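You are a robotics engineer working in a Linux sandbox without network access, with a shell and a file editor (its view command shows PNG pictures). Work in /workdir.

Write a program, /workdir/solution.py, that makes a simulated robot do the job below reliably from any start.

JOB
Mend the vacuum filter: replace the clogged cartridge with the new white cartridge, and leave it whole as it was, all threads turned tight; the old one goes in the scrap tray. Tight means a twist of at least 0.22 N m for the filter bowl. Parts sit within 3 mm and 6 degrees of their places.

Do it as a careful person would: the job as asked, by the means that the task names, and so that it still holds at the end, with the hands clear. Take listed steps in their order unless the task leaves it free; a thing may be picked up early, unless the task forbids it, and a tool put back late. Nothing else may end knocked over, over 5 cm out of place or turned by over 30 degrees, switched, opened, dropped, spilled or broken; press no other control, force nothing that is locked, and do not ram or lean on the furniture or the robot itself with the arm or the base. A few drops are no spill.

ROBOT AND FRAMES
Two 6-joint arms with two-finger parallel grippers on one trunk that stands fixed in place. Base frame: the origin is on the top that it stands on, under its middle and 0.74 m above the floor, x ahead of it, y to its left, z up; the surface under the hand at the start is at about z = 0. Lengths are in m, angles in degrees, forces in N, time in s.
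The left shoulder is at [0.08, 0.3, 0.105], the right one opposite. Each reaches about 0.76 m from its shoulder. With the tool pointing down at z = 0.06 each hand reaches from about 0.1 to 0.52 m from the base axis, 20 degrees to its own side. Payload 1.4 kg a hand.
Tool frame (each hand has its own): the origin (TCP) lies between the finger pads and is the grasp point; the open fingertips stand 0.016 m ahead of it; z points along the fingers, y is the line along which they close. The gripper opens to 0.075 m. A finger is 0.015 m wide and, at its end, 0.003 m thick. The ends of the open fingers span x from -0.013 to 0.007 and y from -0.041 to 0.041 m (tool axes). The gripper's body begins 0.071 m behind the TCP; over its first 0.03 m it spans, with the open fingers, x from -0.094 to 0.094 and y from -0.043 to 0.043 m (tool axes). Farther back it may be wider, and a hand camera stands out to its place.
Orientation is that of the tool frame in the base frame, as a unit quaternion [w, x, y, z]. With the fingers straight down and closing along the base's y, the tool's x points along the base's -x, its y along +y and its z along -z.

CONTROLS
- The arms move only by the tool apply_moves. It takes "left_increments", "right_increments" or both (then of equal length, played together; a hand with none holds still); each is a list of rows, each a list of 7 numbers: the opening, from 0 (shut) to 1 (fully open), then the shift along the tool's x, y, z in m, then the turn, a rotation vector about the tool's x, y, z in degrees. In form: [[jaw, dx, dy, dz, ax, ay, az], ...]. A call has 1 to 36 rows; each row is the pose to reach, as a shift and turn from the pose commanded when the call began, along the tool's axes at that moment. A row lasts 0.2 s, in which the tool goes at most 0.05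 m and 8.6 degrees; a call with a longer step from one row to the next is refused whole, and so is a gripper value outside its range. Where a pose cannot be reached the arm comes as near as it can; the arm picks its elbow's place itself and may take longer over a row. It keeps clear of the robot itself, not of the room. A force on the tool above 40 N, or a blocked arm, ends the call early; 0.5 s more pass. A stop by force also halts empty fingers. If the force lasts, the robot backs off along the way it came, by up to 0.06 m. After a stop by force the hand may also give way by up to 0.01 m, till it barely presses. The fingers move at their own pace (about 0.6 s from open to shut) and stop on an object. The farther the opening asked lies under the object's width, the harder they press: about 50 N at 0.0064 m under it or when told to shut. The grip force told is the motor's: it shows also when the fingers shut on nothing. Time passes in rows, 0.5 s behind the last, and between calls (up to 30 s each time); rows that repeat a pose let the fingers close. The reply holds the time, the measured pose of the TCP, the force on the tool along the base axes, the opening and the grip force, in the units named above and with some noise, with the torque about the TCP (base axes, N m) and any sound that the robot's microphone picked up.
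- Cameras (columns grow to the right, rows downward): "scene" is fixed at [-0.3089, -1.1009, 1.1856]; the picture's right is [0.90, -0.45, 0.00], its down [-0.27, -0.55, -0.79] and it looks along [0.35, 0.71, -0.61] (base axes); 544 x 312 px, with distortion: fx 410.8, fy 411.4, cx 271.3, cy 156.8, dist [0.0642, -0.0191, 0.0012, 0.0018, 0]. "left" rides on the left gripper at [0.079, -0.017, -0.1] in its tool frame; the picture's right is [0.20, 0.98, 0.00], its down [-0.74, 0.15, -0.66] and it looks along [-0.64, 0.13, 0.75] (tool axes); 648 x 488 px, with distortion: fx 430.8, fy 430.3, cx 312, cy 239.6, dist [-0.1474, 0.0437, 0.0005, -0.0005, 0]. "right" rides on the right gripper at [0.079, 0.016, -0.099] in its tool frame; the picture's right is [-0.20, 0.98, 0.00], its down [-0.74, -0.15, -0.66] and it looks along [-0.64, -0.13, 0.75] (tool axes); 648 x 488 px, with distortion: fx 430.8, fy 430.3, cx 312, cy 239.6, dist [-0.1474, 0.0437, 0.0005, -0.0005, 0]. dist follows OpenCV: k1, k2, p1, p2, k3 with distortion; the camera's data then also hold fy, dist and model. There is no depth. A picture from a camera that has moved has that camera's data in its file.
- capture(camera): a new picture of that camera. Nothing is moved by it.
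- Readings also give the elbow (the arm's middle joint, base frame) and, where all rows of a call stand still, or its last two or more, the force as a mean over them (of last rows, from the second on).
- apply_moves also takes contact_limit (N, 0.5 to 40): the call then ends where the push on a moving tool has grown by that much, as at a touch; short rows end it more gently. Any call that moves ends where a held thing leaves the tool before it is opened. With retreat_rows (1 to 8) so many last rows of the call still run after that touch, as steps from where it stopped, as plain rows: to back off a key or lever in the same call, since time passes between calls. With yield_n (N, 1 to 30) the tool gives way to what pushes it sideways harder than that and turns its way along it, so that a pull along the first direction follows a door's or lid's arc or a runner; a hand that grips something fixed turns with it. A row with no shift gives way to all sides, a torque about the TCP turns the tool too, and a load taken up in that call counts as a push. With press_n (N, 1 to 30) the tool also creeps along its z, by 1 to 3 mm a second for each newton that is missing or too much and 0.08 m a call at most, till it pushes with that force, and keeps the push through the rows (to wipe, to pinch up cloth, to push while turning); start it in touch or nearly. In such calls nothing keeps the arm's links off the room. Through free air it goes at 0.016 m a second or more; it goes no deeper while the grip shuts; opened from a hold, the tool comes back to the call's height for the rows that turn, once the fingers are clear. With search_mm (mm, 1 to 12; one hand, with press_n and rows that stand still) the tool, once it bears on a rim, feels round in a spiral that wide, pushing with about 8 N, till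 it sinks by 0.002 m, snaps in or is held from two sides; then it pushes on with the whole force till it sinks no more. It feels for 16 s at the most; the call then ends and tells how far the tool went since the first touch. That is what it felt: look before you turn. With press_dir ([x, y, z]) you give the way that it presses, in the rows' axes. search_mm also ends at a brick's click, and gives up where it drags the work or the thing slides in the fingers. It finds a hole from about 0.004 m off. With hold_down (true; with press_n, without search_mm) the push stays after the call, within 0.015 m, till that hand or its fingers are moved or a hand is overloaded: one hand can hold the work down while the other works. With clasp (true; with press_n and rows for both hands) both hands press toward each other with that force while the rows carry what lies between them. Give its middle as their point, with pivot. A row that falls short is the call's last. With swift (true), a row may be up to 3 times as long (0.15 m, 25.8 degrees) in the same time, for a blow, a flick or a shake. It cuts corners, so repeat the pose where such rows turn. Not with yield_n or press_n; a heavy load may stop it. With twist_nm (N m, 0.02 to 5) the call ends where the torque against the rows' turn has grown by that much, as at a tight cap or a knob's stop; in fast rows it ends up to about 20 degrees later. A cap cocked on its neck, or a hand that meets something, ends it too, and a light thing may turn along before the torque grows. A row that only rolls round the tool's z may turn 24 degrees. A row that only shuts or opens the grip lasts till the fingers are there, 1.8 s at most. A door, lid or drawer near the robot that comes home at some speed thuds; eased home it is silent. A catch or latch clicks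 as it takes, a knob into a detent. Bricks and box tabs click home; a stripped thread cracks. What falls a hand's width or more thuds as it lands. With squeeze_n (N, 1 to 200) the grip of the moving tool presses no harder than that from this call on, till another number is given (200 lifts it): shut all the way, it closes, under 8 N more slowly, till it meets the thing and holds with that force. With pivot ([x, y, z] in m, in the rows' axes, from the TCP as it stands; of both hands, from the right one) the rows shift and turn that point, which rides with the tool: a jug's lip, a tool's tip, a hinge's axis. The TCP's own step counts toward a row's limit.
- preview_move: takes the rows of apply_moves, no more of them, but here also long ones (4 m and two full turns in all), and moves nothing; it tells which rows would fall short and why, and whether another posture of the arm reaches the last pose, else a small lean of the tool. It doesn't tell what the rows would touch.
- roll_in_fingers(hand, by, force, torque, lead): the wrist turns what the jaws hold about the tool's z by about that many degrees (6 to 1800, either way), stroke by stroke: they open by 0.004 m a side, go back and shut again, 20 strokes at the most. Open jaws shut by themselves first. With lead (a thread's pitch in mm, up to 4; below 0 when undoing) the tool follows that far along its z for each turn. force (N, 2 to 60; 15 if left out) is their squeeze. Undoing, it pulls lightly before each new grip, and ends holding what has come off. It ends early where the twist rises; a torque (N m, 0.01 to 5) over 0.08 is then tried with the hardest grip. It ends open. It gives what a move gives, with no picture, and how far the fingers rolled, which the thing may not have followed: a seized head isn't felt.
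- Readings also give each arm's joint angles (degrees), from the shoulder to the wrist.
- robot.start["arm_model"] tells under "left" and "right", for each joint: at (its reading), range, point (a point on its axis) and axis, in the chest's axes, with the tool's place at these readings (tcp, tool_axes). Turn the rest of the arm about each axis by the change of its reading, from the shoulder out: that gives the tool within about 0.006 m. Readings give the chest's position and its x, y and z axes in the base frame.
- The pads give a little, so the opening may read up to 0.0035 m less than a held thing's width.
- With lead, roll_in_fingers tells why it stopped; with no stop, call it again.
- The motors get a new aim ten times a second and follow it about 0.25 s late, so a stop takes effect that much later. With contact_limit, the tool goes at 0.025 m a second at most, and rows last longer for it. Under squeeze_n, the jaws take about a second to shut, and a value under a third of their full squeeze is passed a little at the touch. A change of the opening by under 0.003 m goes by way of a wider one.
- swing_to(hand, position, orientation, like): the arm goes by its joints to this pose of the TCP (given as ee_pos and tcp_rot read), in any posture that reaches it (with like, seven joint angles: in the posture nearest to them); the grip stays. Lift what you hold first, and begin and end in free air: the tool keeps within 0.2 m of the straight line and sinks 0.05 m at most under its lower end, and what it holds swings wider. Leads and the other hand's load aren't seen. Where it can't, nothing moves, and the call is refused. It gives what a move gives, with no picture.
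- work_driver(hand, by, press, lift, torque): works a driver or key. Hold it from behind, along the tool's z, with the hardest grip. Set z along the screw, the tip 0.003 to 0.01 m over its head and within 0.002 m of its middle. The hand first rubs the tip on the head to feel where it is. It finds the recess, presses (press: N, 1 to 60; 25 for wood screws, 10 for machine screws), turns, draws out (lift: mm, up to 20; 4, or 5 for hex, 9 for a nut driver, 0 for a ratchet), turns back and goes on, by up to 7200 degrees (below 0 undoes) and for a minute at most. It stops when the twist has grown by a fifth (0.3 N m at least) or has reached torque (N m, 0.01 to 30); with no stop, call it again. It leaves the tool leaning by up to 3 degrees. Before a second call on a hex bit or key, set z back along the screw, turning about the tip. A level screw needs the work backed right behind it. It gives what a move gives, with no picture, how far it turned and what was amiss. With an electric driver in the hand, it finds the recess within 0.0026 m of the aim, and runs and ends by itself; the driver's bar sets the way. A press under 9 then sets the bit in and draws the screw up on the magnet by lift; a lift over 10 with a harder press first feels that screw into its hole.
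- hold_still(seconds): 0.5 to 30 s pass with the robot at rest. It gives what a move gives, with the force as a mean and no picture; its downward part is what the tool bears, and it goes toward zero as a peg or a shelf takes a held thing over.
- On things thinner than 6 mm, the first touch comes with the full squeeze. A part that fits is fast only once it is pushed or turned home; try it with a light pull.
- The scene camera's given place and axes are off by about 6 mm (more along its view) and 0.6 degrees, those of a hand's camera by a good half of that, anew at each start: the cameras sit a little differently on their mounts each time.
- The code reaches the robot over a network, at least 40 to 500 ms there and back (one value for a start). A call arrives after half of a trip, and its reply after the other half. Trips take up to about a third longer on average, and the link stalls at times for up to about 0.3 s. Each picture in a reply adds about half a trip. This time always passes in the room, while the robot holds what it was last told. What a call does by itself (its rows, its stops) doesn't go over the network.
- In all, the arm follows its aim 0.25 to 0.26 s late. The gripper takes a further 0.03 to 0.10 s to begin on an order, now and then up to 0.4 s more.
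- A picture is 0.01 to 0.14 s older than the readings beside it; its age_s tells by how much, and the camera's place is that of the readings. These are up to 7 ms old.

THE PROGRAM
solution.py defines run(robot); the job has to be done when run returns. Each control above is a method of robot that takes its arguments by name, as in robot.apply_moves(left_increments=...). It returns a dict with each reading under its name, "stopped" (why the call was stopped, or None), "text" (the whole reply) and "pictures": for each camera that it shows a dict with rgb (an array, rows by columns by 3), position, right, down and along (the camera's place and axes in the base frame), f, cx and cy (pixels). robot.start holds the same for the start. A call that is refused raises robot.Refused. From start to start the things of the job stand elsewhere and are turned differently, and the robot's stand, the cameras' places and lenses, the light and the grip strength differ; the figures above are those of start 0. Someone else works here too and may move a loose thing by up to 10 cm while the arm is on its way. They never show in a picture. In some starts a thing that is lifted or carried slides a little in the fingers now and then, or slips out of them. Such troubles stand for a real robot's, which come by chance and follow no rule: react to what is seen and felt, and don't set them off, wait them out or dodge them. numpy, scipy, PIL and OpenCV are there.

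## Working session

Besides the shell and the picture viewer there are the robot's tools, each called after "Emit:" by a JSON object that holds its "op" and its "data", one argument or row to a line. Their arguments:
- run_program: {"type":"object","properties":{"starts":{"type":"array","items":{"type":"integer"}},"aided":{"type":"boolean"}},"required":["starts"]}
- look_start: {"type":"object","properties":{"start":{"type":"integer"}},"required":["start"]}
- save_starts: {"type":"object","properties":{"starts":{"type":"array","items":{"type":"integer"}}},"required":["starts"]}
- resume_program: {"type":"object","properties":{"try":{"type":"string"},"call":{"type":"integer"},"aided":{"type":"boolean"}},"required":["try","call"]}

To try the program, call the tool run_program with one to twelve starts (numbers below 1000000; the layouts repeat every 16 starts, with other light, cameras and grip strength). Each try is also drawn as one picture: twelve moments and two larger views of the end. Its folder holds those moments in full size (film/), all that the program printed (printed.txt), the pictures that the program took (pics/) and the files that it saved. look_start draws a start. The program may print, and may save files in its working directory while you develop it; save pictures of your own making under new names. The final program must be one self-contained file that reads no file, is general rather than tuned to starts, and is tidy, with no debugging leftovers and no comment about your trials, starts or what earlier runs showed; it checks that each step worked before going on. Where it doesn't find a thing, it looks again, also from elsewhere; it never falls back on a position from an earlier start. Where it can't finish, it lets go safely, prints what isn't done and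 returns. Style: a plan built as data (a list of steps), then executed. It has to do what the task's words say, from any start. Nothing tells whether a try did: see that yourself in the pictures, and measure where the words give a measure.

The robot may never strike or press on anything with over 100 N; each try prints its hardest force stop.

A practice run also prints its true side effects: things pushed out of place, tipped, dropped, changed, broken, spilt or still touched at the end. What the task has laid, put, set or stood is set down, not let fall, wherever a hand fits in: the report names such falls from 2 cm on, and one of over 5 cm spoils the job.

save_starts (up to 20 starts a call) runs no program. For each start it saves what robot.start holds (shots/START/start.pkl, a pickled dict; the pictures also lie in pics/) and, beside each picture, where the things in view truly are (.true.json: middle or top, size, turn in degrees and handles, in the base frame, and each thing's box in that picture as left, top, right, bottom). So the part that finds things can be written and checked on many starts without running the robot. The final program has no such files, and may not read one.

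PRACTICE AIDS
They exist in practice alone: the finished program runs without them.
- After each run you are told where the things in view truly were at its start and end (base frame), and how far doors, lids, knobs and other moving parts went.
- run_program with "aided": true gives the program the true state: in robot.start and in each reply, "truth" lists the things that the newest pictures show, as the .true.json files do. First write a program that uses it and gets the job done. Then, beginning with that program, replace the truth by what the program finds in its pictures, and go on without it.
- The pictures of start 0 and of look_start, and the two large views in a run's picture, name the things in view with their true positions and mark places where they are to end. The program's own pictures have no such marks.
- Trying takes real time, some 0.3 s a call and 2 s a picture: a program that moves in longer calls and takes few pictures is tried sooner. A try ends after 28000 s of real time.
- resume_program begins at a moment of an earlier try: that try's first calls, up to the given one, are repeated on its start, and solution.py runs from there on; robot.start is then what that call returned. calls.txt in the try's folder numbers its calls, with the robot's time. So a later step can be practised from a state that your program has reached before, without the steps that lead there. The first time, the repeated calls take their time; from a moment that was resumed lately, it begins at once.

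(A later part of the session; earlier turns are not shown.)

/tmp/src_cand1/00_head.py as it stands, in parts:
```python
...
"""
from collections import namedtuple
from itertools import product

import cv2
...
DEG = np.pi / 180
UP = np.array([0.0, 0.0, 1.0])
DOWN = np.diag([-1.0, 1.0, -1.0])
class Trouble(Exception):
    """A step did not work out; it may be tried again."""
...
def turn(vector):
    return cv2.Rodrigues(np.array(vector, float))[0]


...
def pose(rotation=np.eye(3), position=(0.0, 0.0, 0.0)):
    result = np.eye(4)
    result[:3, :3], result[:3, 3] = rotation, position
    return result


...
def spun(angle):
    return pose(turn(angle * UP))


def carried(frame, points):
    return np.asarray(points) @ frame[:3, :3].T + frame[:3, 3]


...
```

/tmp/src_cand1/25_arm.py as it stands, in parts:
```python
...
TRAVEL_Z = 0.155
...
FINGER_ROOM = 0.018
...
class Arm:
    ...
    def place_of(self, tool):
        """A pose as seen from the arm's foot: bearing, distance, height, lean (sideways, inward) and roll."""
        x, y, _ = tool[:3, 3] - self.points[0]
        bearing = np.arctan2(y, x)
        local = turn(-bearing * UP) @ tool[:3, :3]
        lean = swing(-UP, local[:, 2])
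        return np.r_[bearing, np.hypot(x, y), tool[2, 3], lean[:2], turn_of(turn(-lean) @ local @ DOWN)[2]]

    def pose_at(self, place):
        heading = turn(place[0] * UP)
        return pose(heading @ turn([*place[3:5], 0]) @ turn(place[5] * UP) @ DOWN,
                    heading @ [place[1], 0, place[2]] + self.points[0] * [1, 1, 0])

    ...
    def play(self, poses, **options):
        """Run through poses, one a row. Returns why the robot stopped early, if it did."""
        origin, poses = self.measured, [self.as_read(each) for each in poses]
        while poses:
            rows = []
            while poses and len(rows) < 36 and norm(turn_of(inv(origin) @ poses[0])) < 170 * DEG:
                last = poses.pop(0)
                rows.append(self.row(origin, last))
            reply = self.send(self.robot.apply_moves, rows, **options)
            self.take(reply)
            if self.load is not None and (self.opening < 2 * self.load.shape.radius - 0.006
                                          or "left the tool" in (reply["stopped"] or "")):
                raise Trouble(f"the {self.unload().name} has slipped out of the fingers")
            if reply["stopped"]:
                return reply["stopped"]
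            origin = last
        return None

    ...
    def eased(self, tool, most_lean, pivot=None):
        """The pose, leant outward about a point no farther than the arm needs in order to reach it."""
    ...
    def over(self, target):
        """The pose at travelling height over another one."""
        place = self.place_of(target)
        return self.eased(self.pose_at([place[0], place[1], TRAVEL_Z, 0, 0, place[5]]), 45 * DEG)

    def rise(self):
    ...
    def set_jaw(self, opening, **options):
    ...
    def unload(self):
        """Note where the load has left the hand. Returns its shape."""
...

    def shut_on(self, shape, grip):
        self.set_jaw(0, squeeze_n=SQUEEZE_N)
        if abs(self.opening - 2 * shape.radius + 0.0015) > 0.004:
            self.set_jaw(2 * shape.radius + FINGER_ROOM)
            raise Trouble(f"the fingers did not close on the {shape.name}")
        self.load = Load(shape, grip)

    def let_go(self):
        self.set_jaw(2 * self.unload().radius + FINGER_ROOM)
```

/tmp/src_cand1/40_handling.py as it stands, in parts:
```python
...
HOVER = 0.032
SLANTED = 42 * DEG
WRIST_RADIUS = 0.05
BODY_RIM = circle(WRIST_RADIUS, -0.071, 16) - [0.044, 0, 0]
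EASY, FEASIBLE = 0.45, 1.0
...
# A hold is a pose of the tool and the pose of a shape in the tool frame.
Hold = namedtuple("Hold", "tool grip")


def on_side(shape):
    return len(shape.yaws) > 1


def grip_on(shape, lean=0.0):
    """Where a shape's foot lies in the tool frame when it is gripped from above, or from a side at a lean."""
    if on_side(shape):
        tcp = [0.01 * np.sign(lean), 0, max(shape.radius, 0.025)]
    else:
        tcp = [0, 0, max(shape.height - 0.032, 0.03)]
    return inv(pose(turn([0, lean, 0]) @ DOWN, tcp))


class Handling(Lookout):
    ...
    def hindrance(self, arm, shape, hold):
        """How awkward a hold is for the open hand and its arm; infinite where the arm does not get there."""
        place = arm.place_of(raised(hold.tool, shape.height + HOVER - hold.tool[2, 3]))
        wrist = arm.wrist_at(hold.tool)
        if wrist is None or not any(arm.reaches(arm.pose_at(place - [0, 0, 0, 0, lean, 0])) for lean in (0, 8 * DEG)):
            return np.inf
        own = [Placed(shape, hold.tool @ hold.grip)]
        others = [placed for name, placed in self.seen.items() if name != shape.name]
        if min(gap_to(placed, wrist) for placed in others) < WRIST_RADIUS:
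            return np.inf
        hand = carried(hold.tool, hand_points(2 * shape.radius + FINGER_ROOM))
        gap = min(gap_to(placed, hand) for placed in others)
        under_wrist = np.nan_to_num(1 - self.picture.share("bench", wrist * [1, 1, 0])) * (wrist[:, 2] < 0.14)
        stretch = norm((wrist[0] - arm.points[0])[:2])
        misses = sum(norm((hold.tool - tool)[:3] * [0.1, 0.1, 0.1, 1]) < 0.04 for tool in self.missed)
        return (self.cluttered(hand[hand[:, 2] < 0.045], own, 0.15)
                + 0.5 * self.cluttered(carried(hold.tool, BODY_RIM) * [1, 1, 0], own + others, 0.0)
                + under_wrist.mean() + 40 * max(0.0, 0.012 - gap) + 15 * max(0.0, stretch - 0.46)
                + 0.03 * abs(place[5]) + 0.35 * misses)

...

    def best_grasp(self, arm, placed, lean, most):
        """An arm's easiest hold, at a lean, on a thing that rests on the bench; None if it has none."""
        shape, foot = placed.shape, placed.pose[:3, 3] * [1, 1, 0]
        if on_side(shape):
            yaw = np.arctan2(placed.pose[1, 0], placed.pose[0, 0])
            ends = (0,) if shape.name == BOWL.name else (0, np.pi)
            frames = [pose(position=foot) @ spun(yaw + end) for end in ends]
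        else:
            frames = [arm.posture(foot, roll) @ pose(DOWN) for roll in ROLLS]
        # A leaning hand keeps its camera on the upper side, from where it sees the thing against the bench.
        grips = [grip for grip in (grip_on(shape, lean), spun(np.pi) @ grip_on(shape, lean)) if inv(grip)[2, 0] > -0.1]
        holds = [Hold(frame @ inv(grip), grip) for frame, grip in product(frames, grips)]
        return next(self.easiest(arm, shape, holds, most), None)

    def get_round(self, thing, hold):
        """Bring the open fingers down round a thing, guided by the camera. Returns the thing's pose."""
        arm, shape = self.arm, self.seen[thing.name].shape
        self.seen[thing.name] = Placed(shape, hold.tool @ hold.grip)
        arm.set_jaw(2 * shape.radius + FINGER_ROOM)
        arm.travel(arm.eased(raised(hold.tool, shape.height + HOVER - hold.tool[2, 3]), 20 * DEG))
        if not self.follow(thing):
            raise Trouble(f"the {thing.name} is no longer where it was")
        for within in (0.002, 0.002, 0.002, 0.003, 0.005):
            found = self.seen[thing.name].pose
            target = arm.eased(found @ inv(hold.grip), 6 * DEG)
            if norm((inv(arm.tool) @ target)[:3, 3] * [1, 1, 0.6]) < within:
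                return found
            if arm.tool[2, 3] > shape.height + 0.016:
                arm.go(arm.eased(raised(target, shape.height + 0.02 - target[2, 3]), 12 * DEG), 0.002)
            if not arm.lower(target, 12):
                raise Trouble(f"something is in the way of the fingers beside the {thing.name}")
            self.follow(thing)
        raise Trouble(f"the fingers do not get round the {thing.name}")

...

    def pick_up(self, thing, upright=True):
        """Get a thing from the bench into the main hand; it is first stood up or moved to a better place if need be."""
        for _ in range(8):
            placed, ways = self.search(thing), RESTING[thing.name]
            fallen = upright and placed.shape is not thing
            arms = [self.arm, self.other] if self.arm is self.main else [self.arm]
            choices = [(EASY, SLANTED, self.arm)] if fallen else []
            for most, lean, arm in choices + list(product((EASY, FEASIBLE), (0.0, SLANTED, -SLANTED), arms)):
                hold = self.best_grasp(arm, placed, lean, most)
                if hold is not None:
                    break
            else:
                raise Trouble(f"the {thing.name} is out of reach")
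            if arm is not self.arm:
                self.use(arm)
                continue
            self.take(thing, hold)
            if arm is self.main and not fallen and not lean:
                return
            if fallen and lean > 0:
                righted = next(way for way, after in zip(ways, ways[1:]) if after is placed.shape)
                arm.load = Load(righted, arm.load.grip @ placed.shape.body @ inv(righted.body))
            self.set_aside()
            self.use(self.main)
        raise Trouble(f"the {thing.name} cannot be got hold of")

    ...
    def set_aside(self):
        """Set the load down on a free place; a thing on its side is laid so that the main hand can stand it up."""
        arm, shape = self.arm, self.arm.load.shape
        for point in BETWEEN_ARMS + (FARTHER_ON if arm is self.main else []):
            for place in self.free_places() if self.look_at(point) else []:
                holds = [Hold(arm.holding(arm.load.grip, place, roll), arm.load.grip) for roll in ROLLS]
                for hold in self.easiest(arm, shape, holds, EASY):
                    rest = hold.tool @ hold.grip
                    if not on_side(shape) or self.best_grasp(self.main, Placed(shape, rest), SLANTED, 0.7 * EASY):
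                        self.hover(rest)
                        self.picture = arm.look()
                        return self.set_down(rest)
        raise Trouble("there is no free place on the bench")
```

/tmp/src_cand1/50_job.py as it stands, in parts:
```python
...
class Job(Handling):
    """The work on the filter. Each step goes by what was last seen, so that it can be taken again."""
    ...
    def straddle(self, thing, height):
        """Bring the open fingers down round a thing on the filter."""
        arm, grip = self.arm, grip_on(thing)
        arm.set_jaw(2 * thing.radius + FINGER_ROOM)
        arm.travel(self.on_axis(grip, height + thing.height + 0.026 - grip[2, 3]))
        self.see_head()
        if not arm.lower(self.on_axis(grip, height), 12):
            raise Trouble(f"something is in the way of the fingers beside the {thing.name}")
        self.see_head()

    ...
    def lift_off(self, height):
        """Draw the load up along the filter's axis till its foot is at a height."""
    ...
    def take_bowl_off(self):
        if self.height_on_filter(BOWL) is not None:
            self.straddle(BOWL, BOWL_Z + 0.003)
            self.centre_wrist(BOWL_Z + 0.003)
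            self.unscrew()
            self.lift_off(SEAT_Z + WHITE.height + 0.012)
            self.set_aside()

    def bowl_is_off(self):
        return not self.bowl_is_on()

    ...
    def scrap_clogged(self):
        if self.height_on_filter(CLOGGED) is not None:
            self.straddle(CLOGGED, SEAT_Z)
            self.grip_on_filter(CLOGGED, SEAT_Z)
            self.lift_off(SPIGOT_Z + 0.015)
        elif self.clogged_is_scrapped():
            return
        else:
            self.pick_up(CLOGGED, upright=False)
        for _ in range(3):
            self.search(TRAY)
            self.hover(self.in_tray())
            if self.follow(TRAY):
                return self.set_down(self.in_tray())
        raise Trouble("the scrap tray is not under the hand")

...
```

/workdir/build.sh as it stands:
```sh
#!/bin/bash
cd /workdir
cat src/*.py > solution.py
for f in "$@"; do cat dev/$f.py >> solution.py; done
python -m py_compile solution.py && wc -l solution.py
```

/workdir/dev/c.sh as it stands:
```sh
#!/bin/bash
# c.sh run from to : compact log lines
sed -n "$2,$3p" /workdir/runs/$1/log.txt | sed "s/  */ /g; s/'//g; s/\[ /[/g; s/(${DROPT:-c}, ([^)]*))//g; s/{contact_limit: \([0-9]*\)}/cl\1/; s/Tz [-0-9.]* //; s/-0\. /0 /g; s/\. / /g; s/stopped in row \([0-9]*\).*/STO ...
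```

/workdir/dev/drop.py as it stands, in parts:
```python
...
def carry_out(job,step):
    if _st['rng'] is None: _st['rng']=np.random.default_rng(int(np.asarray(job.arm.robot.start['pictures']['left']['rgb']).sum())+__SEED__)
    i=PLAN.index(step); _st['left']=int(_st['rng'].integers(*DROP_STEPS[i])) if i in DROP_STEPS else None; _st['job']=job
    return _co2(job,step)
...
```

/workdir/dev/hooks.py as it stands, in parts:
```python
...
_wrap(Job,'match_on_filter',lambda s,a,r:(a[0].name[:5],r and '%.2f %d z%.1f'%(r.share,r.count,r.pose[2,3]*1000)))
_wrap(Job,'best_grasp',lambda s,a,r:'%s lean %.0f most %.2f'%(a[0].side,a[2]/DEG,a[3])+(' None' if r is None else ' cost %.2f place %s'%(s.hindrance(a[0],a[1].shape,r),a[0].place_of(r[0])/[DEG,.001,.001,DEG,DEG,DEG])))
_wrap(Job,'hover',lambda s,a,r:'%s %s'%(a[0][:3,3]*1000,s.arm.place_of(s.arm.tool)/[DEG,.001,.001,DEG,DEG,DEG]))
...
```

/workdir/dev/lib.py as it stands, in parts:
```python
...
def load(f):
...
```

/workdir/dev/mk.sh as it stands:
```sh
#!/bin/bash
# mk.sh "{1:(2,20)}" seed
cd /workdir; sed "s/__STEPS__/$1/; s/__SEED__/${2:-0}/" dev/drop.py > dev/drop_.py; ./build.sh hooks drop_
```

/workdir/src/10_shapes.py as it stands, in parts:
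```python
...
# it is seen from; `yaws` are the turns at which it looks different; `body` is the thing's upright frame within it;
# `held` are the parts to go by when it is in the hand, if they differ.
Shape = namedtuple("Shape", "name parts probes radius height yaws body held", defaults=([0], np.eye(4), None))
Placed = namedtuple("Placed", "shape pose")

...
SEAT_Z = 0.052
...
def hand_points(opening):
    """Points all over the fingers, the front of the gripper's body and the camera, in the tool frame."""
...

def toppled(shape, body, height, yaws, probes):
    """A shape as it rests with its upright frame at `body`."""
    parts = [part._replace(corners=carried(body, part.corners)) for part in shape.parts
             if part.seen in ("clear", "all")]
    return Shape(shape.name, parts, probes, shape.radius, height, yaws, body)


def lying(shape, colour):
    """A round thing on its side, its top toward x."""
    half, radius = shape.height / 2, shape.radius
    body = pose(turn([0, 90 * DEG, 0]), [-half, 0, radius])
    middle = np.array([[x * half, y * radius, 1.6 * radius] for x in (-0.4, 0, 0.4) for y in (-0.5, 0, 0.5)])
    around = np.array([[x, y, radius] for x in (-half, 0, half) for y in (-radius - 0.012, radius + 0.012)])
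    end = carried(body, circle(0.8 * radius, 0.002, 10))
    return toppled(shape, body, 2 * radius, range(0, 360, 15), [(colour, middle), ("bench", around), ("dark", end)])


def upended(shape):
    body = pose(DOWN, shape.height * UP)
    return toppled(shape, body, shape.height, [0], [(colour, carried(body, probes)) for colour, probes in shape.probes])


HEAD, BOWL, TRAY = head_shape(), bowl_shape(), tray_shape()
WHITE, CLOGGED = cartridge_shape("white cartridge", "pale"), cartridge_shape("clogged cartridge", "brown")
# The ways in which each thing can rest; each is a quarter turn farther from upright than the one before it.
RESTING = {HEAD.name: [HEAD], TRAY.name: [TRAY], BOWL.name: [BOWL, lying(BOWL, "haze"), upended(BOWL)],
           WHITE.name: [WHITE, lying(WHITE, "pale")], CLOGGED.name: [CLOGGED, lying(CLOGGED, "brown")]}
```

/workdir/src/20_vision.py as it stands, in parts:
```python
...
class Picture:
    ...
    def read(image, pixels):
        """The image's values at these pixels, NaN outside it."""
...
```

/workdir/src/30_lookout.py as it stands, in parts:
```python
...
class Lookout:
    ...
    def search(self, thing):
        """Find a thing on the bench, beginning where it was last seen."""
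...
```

View /tmp/m4.png

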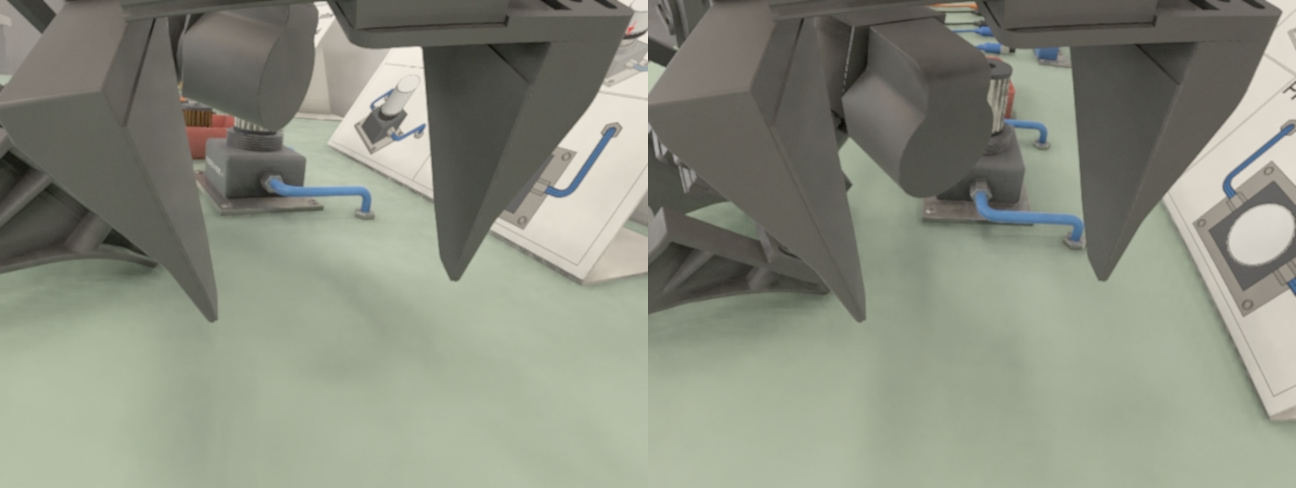

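```bash
cd /workdir && python3 - <<'EOF'
def sub(f,a,b):
    s=open(f).read(); assert s.count(a)==1,(f,a,s.count(a)); open(f,'w').write(s.replace(a,b))
S,A,H,J='src/10_shapes.py','src/25_arm.py','src/40_handling.py','src/50_job.py'
sub(S,'''# `held` are the parts to go by when it is in the hand, if they differ.
Shape = namedtuple("Shape", "name parts probes radius height yaws body held", defaults=([0], np.eye(4), None))
''','''# `slant` is the hand's lean that keeps it clear of the bench both before and after it gives the shape a quarter turn;
# `held` are the parts to go by when it is in the hand, if they differ.
Shape = namedtuple("Shape", "name parts probes radius height yaws body slant held",
                   defaults=([0], np.eye(4), 40 * DEG, None))
''')
sub(S,'''def toppled(shape, body, height, yaws, probes):''','''def toppled(shape, body, height, yaws, slant, probes):''')
sub(S,'''shape.radius, height, yaws, body)''','''shape.radius, height, yaws, body, slant)''')
sub(S,'''def lying(shape, colour):''','''def lying(shape, colour, slant):''')
sub(S,'''    return toppled(shape, body, 2 * radius, range(0, 360, 15), [(colour, middle), ("bench", around), ("dark", end)])
''','''    probes = [(colour, middle), ("bench", around), ("dark", end)]
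    return toppled(shape, body, 2 * radius, range(0, 360, 15), slant, probes)
''')
sub(S,'''def upended(shape):
    body = pose(DOWN, shape.height * UP)
    return toppled(shape, body, shape.height, [0], [(colour, carried(body, probes)) for colour, probes in shape.probes])
''','''def upended(shape, slant):
    body = pose(DOWN, shape.height * UP)
    probes = [(colour, carried(body, points)) for colour, points in shape.probes]
    return toppled(shape, body, shape.height, [0], slant, probes)
''')
sub(S,'''RESTING = {HEAD.name: [HEAD], TRAY.name: [TRAY], BOWL.name: [BOWL, lying(BOWL, "haze"), upended(BOWL)],
           WHITE.name: [WHITE, lying(WHITE, "pale")], CLOGGED.name: [CLOGGED, lying(CLOGGED, "brown")]}
''','''RESTING = {HEAD.name: [HEAD],
           TRAY.name: [TRAY],
           BOWL.name: [BOWL, lying(BOWL, "haze", 36 * DEG), upended(BOWL, 47 * DEG)],
           WHITE.name: [WHITE, lying(WHITE, "pale", 40 * DEG)],
           CLOGGED.name: [CLOGGED, lying(CLOGGED, "brown", 40 * DEG)]}


def upright(shape):
    return RESTING[shape.name][0]


def on_side(shape):
    return abs(shape.body[2, 2]) < 0.5


def width_of(shape, grip):
    """How wide a shape is between the fingers, which hold it across or by its two ends."""
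    return upright(shape).height if abs((grip @ shape.body)[1, 2]) > 0.7 else 2 * shape.radius
''')
sub(A,'''            if self.load is not None and (self.opening < 2 * self.load.shape.radius - 0.006
''','''            if self.load is not None and (self.opening < width_of(*self.load) - 0.006
''')
sub(A,'''        """The pose at travelling height over another one."""
        place = self.place_of(target)
        return self.eased(self.pose_at([place[0], place[1], TRAVEL_Z, 0, 0, place[5]]), 45 * DEG)
''','''        """The pose at travelling height over another one; it keeps as little of that one's lean as the joints allow."""
        bearing, distance, _, sideways, inward, roll = self.place_of(target)
        for share in (0.0, 0.5, 1.0):
            with suppress(Trouble):
                place = [bearing, distance, TRAVEL_Z, share * sideways, share * inward, roll]
                return self.eased(self.pose_at(place), 45 * DEG)
        raise Trouble(f"the {self.side} arm does not get over that place")
''')
sub('src/00_head.py','''from collections import namedtuple
''','''from collections import namedtuple
from contextlib import suppress
''')
sub(A,'''        if abs(self.opening - 2 * shape.radius + 0.0015) > 0.004:
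            self.set_jaw(2 * shape.radius + FINGER_ROOM)
''','''        if abs(self.opening - width_of(shape, grip) + 0.0015) > 0.004:
            self.open_for(shape, grip)
''')
sub(A,'''    def let_go(self):
        self.set_jaw(2 * self.unload().radius + FINGER_ROOM)
''','''    def let_go(self):
        grip = self.load.grip
        self.open_for(self.unload(), grip)
''')
sub(A,'''    def shut_on(self''','''    def open_for(self, shape, grip):
        self.set_jaw(width_of(shape, grip) + FINGER_ROOM)

    def shut_on(self''')
sub(J,'''        arm.set_jaw(2 * thing.radius + FINGER_ROOM)
''','''        arm.open_for(thing, grip)
''')
sub(H,'''SLANTED = 42 * DEG
''','')
sub(H,'''Hold = namedtuple("Hold", "tool grip")


def on_side(shape):
    return len(shape.yaws) > 1


def grip_on(shape, lean=0.0):
    """Where a shape's foot lies in the tool frame when it is gripped from above, or from a side at a lean."""
    if on_side(shape):
        tcp = [0.01 * np.sign(lean), 0, max(shape.radius, 0.025)]
    else:
        tcp = [0, 0, max(shape.height - 0.032, 0.03)]
    return inv(pose(turn([0, lean, 0]) @ DOWN, tcp))
''','''Hold = namedtuple("Hold", "tool grip")
# The hand comes from above (side 0) or at a slant from one of two sides; a thing on its side may be held by its ends.
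Style = namedtuple("Style", "side by_ends")
FROM_ABOVE, RIGHTING = Style(0, False), Style(1, False)
STYLES = [FROM_ABOVE, Style(0, True), RIGHTING, Style(-1, False), Style(1, True)]


def grip_on(shape, style=FROM_ABOVE):
    """Where a shape's foot lies in the tool frame when it is gripped in a style."""
    if on_side(shape):
        tcp = [0 if style.by_ends else 0.29 * style.side * upright(shape).height, 0, max(shape.radius, 0.025)]
    else:
        tcp = [0, 0, max(shape.height - (0.018 if style.side else 0.032), 0.03)]
    return inv(pose(turn([0, style.side * shape.slant, 0]) @ DOWN, tcp)) @ spun(style.by_ends * np.pi / 2)
''')
sub(H,'''hand_points(2 * shape.radius + FINGER_ROOM))''','''hand_points(width_of(shape, hold.grip) + FINGER_ROOM))''')
sub(H,'''    def best_grasp(self, arm, placed, lean, most):
        """An arm's easiest hold, at a lean, on a thing that rests on the bench; None if it has none."""
        shape, foot = placed.shape, placed.pose[:3, 3] * [1, 1, 0]
''','''    def best_grasp(self, arm, placed, style, most):
        """An arm's easiest hold, in a style, on a thing that rests on the bench; None if it has none."""
        shape, foot = placed.shape, placed.pose[:3, 3] * [1, 1, 0]
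        if style.by_ends and (shape.name == BOWL.name or not on_side(shape)):
            return None
''')
sub(H,'''(grip_on(shape, lean), spun(np.pi) @ grip_on(shape, lean)) if inv(grip)[2, 0] > -0.1]''','''(grip_on(shape, style), spun(np.pi) @ grip_on(shape, style)) if grip[0, 2] > -0.1]''')
sub(H,'''        arm.set_jaw(2 * shape.radius + FINGER_ROOM)
''','''        arm.open_for(shape, hold.grip)
''')
sub(H,'''    def pick_up(self, thing, upright=True):''','''    def pick_up(self, thing, any_way_up=False):''')
sub(J,'''self.pick_up(CLOGGED, upright=False)''','''self.pick_up(CLOGGED, any_way_up=True)''')
sub(H,'''            fallen = upright and placed.shape is not thing
''','''            fallen = placed.shape is not thing and not any_way_up
''')
sub(H,'''            choices = [(EASY, SLANTED, self.arm)] if fallen else []
            for most, lean, arm in choices + list(product((EASY, FEASIBLE), (0.0, SLANTED, -SLANTED), arms)):
                hold = self.best_grasp(arm, placed, lean, most)
''','''            choices = [(EASY, RIGHTING, self.arm)] if fallen else []
            for most, style, arm in choices + list(product((EASY, FEASIBLE), STYLES, arms)):
                hold = self.best_grasp(arm, placed, style, most)
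''')
sub(H,'''not fallen and not lean:''','''not fallen and not style.side:''')
sub(H,'''            if fallen and lean > 0:''','''            if fallen and style is RIGHTING:''')
sub(H,'''a thing on its side is laid so that the main hand can stand it up."""''','''a fallen thing is laid so that the main hand can stand it up."""''')
sub(H,'''                    if not on_side(shape) or self.best_grasp(self.main, Placed(shape, rest), SLANTED, 0.7 * EASY):
''','''                    if shape is upright(shape) or self.best_grasp(self.main, Placed(shape, rest), RIGHTING, 0.7 * EASY):
''')
sub('dev/hooks.py',"""'%s lean %.0f most %.2f'%(a[0].side,a[2]/DEG,a[3])""","""'%s s%d%s most %.2f'%(a[0].side,a[2].side,'e'*a[2].by_ends,a[3])""")
EOF
awk 'length>120' src/*.py; grep -n "SLANTED\|2 \* shape.radius\|2 \* thing.radius" src/*.py; python3 - <<'EOF'
exec(open('/workdir/dev/lib.py').read())
np.set_printoptions(precision=3)
for s in (WHITE,RESTING[WHITE.name][1],BOWL,*RESTING[BOWL.name][1:]):
    for st in STYLES:
        if st.by_ends and (s.name=='bowl' or not on_side(s)): continue
        g=grip_on(s,st); T=inv(g); print(s.name[:5],'%.0f'%(s.body[2,3]*1000),st,'w',width_of(s,g),'tcp',T[:3,3],'z',T[:3,2],'xz %.2f %.2f'%(T[2,0],g[0,2]))
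EOF
```

```text
src/10_shapes.py:149:    return upright(shape).height if abs((grip @ shape.body)[1, 2]) > 0.7 else 2 * shape.radius
white 0 Style(side=0, by_ends=False) w 0.036 tcp [-0.    0.    0.03] z [-0.  0. -1.] xz -0.00 0.00
white 0 Style(side=1, by_ends=False) w 0.036 tcp [0.   0.   0.03] z [-0.643  0.    -0.766] xz 0.64 0.64
white 0 Style(side=-1, by_ends=False) w 0.036 tcp [-0.    0.    0.03] z [ 0.643  0.    -0.766] xz -0.64 -0.64
white 18 Style(side=0, by_ends=False) w 0.036 tcp [-0.     0.     0.025] z [-0.  0. -1.] xz -0.00 0.00
white 18 Style(side=0, by_ends=True) w 0.048 tcp [0.    0.    0.025] z [ 0.  0. -1.] xz -0.00 0.00
white 18 Style(side=1, by_ends=False) w 0.036 tcp [0.014 0.    0.025] z [-0.643  0.    -0.766] xz 0.64 0.64
white 18 Style(side=-1, by_ends=False) w 0.036 tcp [-0.014  0.     0.025] z [ 0.643  0.    -0.766] xz -0.64 -0.64
white 18 Style(side=1, by_ends=True) w 0.048 tcp [ 0.    -0.     0.025] z [-0.     0.643 -0.766] xz 0.64 0.64
bowl 0 Style(side=0, by_ends=False) w 0.054 tcp [-0.     0.     0.036] z [-0.  0. -1.] xz -0.00 0.00
bowl 0 Style(side=1, by_ends=False) w 0.054 tcp [0.   0.   0.05] z [-0.643  0.    -0.766] xz 0.64 0.64
bowl 0 Style(side=-1, by_ends=False) w 0.054 tcp [-0.    0.    0.05] z [ 0.643  0.    -0.766] xz -0.64 -0.64
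bowl 27 Style(side=0, by_ends=False) w 0.054 tcp [-0.     0.     0.027] z [-0.  0. -1.] xz -0.00 0.00
bowl 27 Style(side=1, by_ends=False) w 0.054 tcp [0.02  0.    0.027] z [-0.588  0.    -0.809] xz 0.59 0.59
bowl 27 Style(side=-1, by_ends=False) w 0.054 tcp [-0.02   0.     0.027] z [ 0.588  0.    -0.809] xz -0.59 -0.59
bowl 68 Style(side=0, by_ends=False) w 0.054 tcp [-0.     0.     0.036] z [-0.  0. -1.] xz -0.00 0.00
bowl 68 Style(side=1, by_ends=False) w 0.054 tcp [0.   0.   0.05] z [-0.731  0.    -0.682] xz 0.73 0.73
bowl 68 Style(side=-1, by_ends=False) w 0.054 tcp [-0.    0.    0.05] z [ 0.731  0.    -0.682] xz -0.73 -0.73
```

```bash
cd /workdir && cat >> dev/drop.py <<'EOF'
_bg=Job.best_grasp; _tk=Job.take
def bg(self,arm,placed,style,most):
    if __FORCE__ and on_side(placed.shape) and placed.shape.name!='bowl' and not _st.get('ends') and self.arm.load is None:
        side=_st.setdefault('side',int(_st['rng'].integers(2)))
        if style!=Style(side,True) and most==EASY: return None
    return _bg(self,arm,placed,style,most)
def tk(self,thing,hold):
    if width_of(self.seen[thing.name].shape,hold.grip)==.048: _st['ends']=True; print('BY ENDS',_st.get('side'))
    return _tk(self,thing,hold)
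Job.best_grasp=bg; Job.take=tk
EOF
sed -i 's|s/__SEED__/${2:-0}/|s/__SEED__/${2:-0}/; s/__FORCE__/${3:-0}/|' dev/mk.sh && cat dev/mk.sh && dev/mk.sh "{1:(3,30),3:(3,25)}" 5
```

```text
#!/bin/bash
# mk.sh "{1:(2,20)}" seed
cd /workdir; sed "s/__STEPS__/$1/; s/__SEED__/${2:-0}/; s/__FORCE__/${3:-0}/" dev/drop.py > dev/drop_.py; ./build.sh hooks drop_
1390 solution.py
```

Emit:
{"op": "run_program", "data": {
  "starts": [47,50,53,55],
  "aided": true
}}

```text
start 47: the program ran to its end; ended at 515 s after 272 calls; force stops 0; side effects: none; picture: runs/045_start47/film.png
truly, at the start (base frame, m): filter bowl middle [0.27, 0.2, 0.074], turned -90.0 degrees; clogged cartridge middle [0.27, 0.2, 0.076], turned -90.0 degrees; scrap tray top [0.27, 0.371, 0.004], turned -82.0 degrees; scrap tray middle [0.27, 0.371, 0.018], turned -82.0 degrees; leaflet middle [0.486, 0.27, 0.133], turned -97.0 degrees; red cap middle [0.26, 0.495, 0.008], turned -180.0 degrees; blue plug middle [0.32, 0.554, 0.008], turned -90.0 degrees; suction cup pack middle [0.13, -0.16, 0.018], turned -80.0 degrees; blue lead middle [0.204, 0.598, 0.003]
truly, at the end (base frame, m): 
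['PRACTICE DROP white cartridge [278.7 100.6 124.4]', 'the white cartridge has slipped out of the fingers', 'The filter is mended.'] leant 0

start 50: the program ran to its end; ended at 693 s after 425 calls; force stops 0; side effects: none; picture: runs/045_start50/film.png
truly, at the start (base frame, m): white cartridge middle [0.269, 0.031, 0.024], turned -62.0 degrees; filter bowl middle [0.27, 0.2, 0.074], turned -90.0 degrees; clogged cartridge middle [0.27, 0.2, 0.076], turned -90.0 degrees; scrap tray top [0.258, 0.361, 0.004], turned -96.0 degrees; scrap tray middle [0.258, 0.361, 0.018], turned -96.0 degrees; leaflet middle [0.452, 0.208, 0.133], turned -94.0 degrees; red cap middle [0.26, 0.495, 0.008], turned -180.0 degrees; blue plug middle [0.32, 0.554, 0.008], turned -90.0 degrees; suction cup pack middle [0.13, -0.16, 0.018], turned -80.0 degrees; blue lead middle [0.204, 0.598, 0.003]; blue plug middle [0.32, 0.642, 0.008], turned -90.0 degrees; black plug middle [0.32, 0.69, 0.008], turned -90.0 degrees
truly, at the end (base frame, m): white cartridge middle [0.27, 0.2, 0.076], turned -102.0 degrees; filter bowl middle [0.27, 0.2, 0.074], turned -45.0 degrees; clogged cartridge middle [0.258, 0.36, 0.028], turned -48.0 degrees; scrap tray top [0.258, 0.361, 0.004], turned -96.0 degrees; scrap tray middle [0.258, 0.361, 0.018], turned -96.0 degrees; leaflet middle [0.452, 0.208, 0.133], turned -94.0 degrees; red cap middle [0.26, 0.495, 0.008], turned -180.0 degrees; suction cup pack middle [0.132, -0.16, 0.018], turned -82.0 degrees; blue plug middle [0.32, 0.554, 0.008], turned -90.0 degrees; blue lead middle [0.204, 0.598, 0.003]
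['PRACTICE DROP bowl [242.9 139.2 120.6]', 'the bowl has slipped out of the fingers', 'something is in the way of the fingers beside the white cart', 'PRACTICE DROP white cartridge [285.9 137.9 126.2]', 'the white cartridge has slipped out of the fingers', 'something is in the way of the fingers beside the bowl', 'the bowl has slipped out of the fingers', 'The filter is mended.'] leant 0

start 53: the program ran to its end; ended at 435 s after 259 calls; force stops 0; side effects: none; picture: runs/045_start53/film.png
truly, at the start (base frame, m): white cartridge middle [0.219, 0.221, 0.024], turned 0.0 degrees; filter bowl middle [0.32, 0.15, 0.074], turned -90.0 degrees; clogged cartridge middle [0.32, 0.15, 0.076], turned -90.0 degrees; scrap tray top [0.309, 0.321, 0.004], turned -88.0 degrees; scrap tray middle [0.309, 0.321, 0.018], turned -88.0 degrees; red cap middle [0.31, 0.445, 0.008], turned -180.0 degrees; blue plug middle [0.37, 0.504, 0.008], turned -90.0 degrees; leaflet middle [0.581, 0.137, 0.133], turned -94.0 degrees; suction cup pack middle [0.18, -0.21, 0.018], turned -80.0 degrees; blue lead middle [0.254, 0.548, 0.003]; black lead middle [0.254, 0.684, 0.003]
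truly, at the end (base frame, m): white cartridge middle [0.32, 0.15, 0.076], turned -78.0 degrees; filter bowl middle [0.072, -0.048, 0.027], turned 162.0 degrees; clogged cartridge middle [0.308, 0.321, 0.028], turned -51.0 degrees; scrap tray top [0.309, 0.321, 0.004], turned -88.0 degrees; scrap tray middle [0.309, 0.321, 0.018], turned -88.0 degrees; red cap middle [0.31, 0.445, 0.008], turned -180.0 degrees; suction cup pack middle [0.18, -0.21, 0.018], turned -80.0 degrees; blue plug middle [0.37, 0.504, 0.008], turned -90.0 degrees; blue lead middle [0.254, 0.548, 0.003]; leaflet middle [0.581, 0.137, 0.133], turned -94.0 degrees; blue plug middle [0.37, 0.592, 0.008], turned -90.0 degrees; black lead middle [0.254, 0.684, 0.003]
['PRACTICE DROP white cartridge [214.1 211.8  32.6]', 'the bowl is out of reach', 'the bowl is out of reach', 'the bowl is out of reach', 'the bowl is out of reach', 'the bowl is out of reach', 'the bowl is out of reach', 'set the bowl on its thread; screw the bowl tight'] leant 0

start 55: the program ran to its end; ended at 760 s after 410 calls; force stops 0; side effects: none; picture: runs/045_start55/film.png
truly, at the start (base frame, m): white cartridge middle [0.131, -0.069, 0.024], turned 1.0 degrees; filter bowl middle [0.32, 0.1, 0.074], turned -90.0 degrees; clogged cartridge middle [0.32, 0.1, 0.076], turned -90.0 degrees; scrap tray top [0.258, 0.231, 0.004], turned -116.0 degrees; red cap middle [0.31, 0.395, 0.008], turned -180.0 degrees; scrap tray middle [0.258, 0.231, 0.018], turned -116.0 degrees; blue plug middle [0.37, 0.454, 0.008], turned -90.0 degrees; suction cup pack middle [0.18, -0.26, 0.018], turned -80.0 degrees; leaflet middle [0.601, 0.132, 0.133], turned -93.0 degrees; blue plug middle [0.37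, 0.542, 0.008], turned -90.0 degrees; blue lead middle [0.254, 0.498, 0.003]; black plug middle [0.37, 0.59, 0.008], turned -90.0 degrees; black lead middle [0.254, 0.634, 0.003]; black plug middle [0.37, 0.678, 0.008], turned -90.0 degrees
truly, at the end (base frame, m): 
['PRACTICE DROP bowl [249.8  74.  117.1]', 'the bowl has slipped out of the fingers', 'PRACTICE DROP white cartridge [164.5 -63.2 126.6]', 'the white cartridge has slipped out of the fingers', 'The filter is mended.'] leant 0
```

```bash
cd /workdir && grep -n "best_grasp.*cost\|STEP\|^[a-zA-Z]\|found bowl\|found white" runs/045_start50/log.txt | sed "s/  */ /g; s/best_grasp/bg/; s/\. / /g; s/most //" | cut -c1-125 | grep -v "0.32 cost" | sed -n '/STEP fit/,$p' | head -34; n=$(grep -n "thread: the bowl has slipped" runs/045_start50/log.txt | cut -d: -f1); W=165 dev/c.sh 045_start50 $((n-9)) $n
```

```text
132: STEP fit the white cartridge
135: found white h0 [269.2 29.6 1.9] [-0.9 0.3 -0 ] 0.86 87
136: bg left s0 0.45 cost 0.23 place [-52.3 342 30 0 -0 -80 ]
147:fit the white cartridge: something is in the way of the fingers beside the white cartridge
158: found white h0 [271.6 31.4 2.6] [-0.5 -0.2 0 ] 0.91 91
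159: bg left s0 0.45 cost 0.19 place [-51.8 342 30 0 -0 120 ]
176:PRACTICE DROP white cartridge [285.9 137.9 126.2]
180:fit the white cartridge: the white cartridge has slipped out of the fingers
191: found white h18 [222.6 119.5 2.8] [ -5.5 -1.3 -147.9] 0.83 78
207: bg left s1 1.00 cost 0.86 place [-51.3 241 25 39.7 -4.6 -96.7]
240: found white h0 [178.3 -59.5 -1.6] [-0.7 -1.5 0 ] 0.88 85
241: bg left s0 0.45 cost 0.04 place [-71.8 378.6 30 0 -0 40 ]
282: STEP set the bowl on its thread
285: found bowl h68 [235.9 18.1 3.6] [-0.6 -0.3 0 ] 0.91 84
286: bg left s1 0.45 cost 0.18 place [-58 332.3 50 46.3 8.2 -80 ]
341: found bowl h27 [168 -50.1 -0 ] [ -2.3 -0.9 -151.7] 0.92 120
342: bg left s1 0.45 cost 0.12 place [-75.9 370.8 27 34.9 8.8 -75.9]
353:set the bowl on its thread: something is in the way of the fingers beside the bowl
364: found bowl h27 [167.5 -49.7 5.9] [ -2.2 -0.1 -152.2] 0.92 122
366: bg left s0 0.45 cost 0.10 place [-72.9 366 27 0 -0 -79.3]
381:set the bowl on its thread: the bowl has slipped out of the fingers
393: found bowl h27 [168.6 -54.4 4.1] [ 2.5 0.6 -140.7] 0.98 127
395: bg left s0 0.45 cost 0.10 place [-73 370.8 27 0 -0 -67.7]
434: found bowl h27 [168 -48.9 -0.9] [-1 3.7 6.1] 0.98 129
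435: bg left s1 0.45 cost 0.08 place [-69.8 369.7 27 -34.9 8.8 75.9]
465: found bowl h0 [174.7 -66.8 0.2] [-1.8 -0 0 ] 0.92 138
466: bg left s0 0.45 cost 0.13 place [-72.6 384.4 36 0 -0 -40 ]
517: STEP screw the bowl tight
578:The filter is mended.
 #266 l t416 1r j0.96 [1.6 0.4 6 ] [0.1 1.7 -1.6] p [168.6 -50.1 79.9] F [-1.1, 6.5, -0.8] w72.1 q4 73 q6 -71 
 #267 l t419 13r j0.96 [-2.2 2.3 46.9] [-0.1 -0.1 -0.1] cl12 p [168.6 -51.9 32.3] F [-0.1, -1.1, 1.5] w72.1 q4 63 q6 -71 
 #268 look l tool [168.2 -51.4 26.5] (w, ([270, 200, 76], -102.0, 0)) (b, ([166, -48, 27], 117.0, 91)) 
 level -> [168.4 -48 0 ] yaw -151.1 slant [-1.9 -1.7] lift -5.9 roll -78 last fit 0.84 226
 #269 l t420 1r j0.96 [1.7 -2.9 -0.3] [0.1 -0.3 0.2] cl12 p [169.7 -48.2 31.9] F [0.0, -3.2, 0.6] w72.1 q4 62 q6 -71 
 #270 look l tool [169.3 -47.6 26.3] (w, ([270, 200, 76], -102.0, 0)) (b, ([166, -48, 27], 117.0, 91)) 
 level -> [169.7 -47.5 0 ] yaw -150.9 slant [-1.8 -1.4] lift -6.4 roll -78 last fit 0.85 217
 #271 l t422 1r j0.00 [0 0 0.] [0 0 -0.] {squeeze_n: 30} p [169.5 -48.6 32.3] F [0.8, 0.5, 0.3] w51.4 q4 62 q6 -71 
 #272 l t424 6r j0.00 [1.6 -0.8 -40 ] [0 0 0.] p [170.5 -48.5 72.5] F [0.2, -0.1, 1.3] w19.4 q4 71 q6 -71 STOP6
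set the bowl on its thread: the bowl has slipped out of the fingers
```

```bash
cd /workdir && python3 - <<'EOF'
def sub(f,a,b):
    s=open(f).read(); assert s.count(a)==1,(f,a,s.count(a)); open(f,'w').write(s.replace(a,b))
sub('src/50_job.py','''            self.lift_off(SEAT_Z + WHITE.height + 0.012)
            self.set_aside()
''','''            self.lift_off(SEAT_Z + WHITE.height + 0.012)
            self.set_aside()
        else:
            self.search(BOWL)
''')
EOF
cp -r src /tmp/src_cand2_$(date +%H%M); dev/mk.sh "{2:(3,12),3:(6,25)}" 7 1
```

```text
1392 solution.py
```

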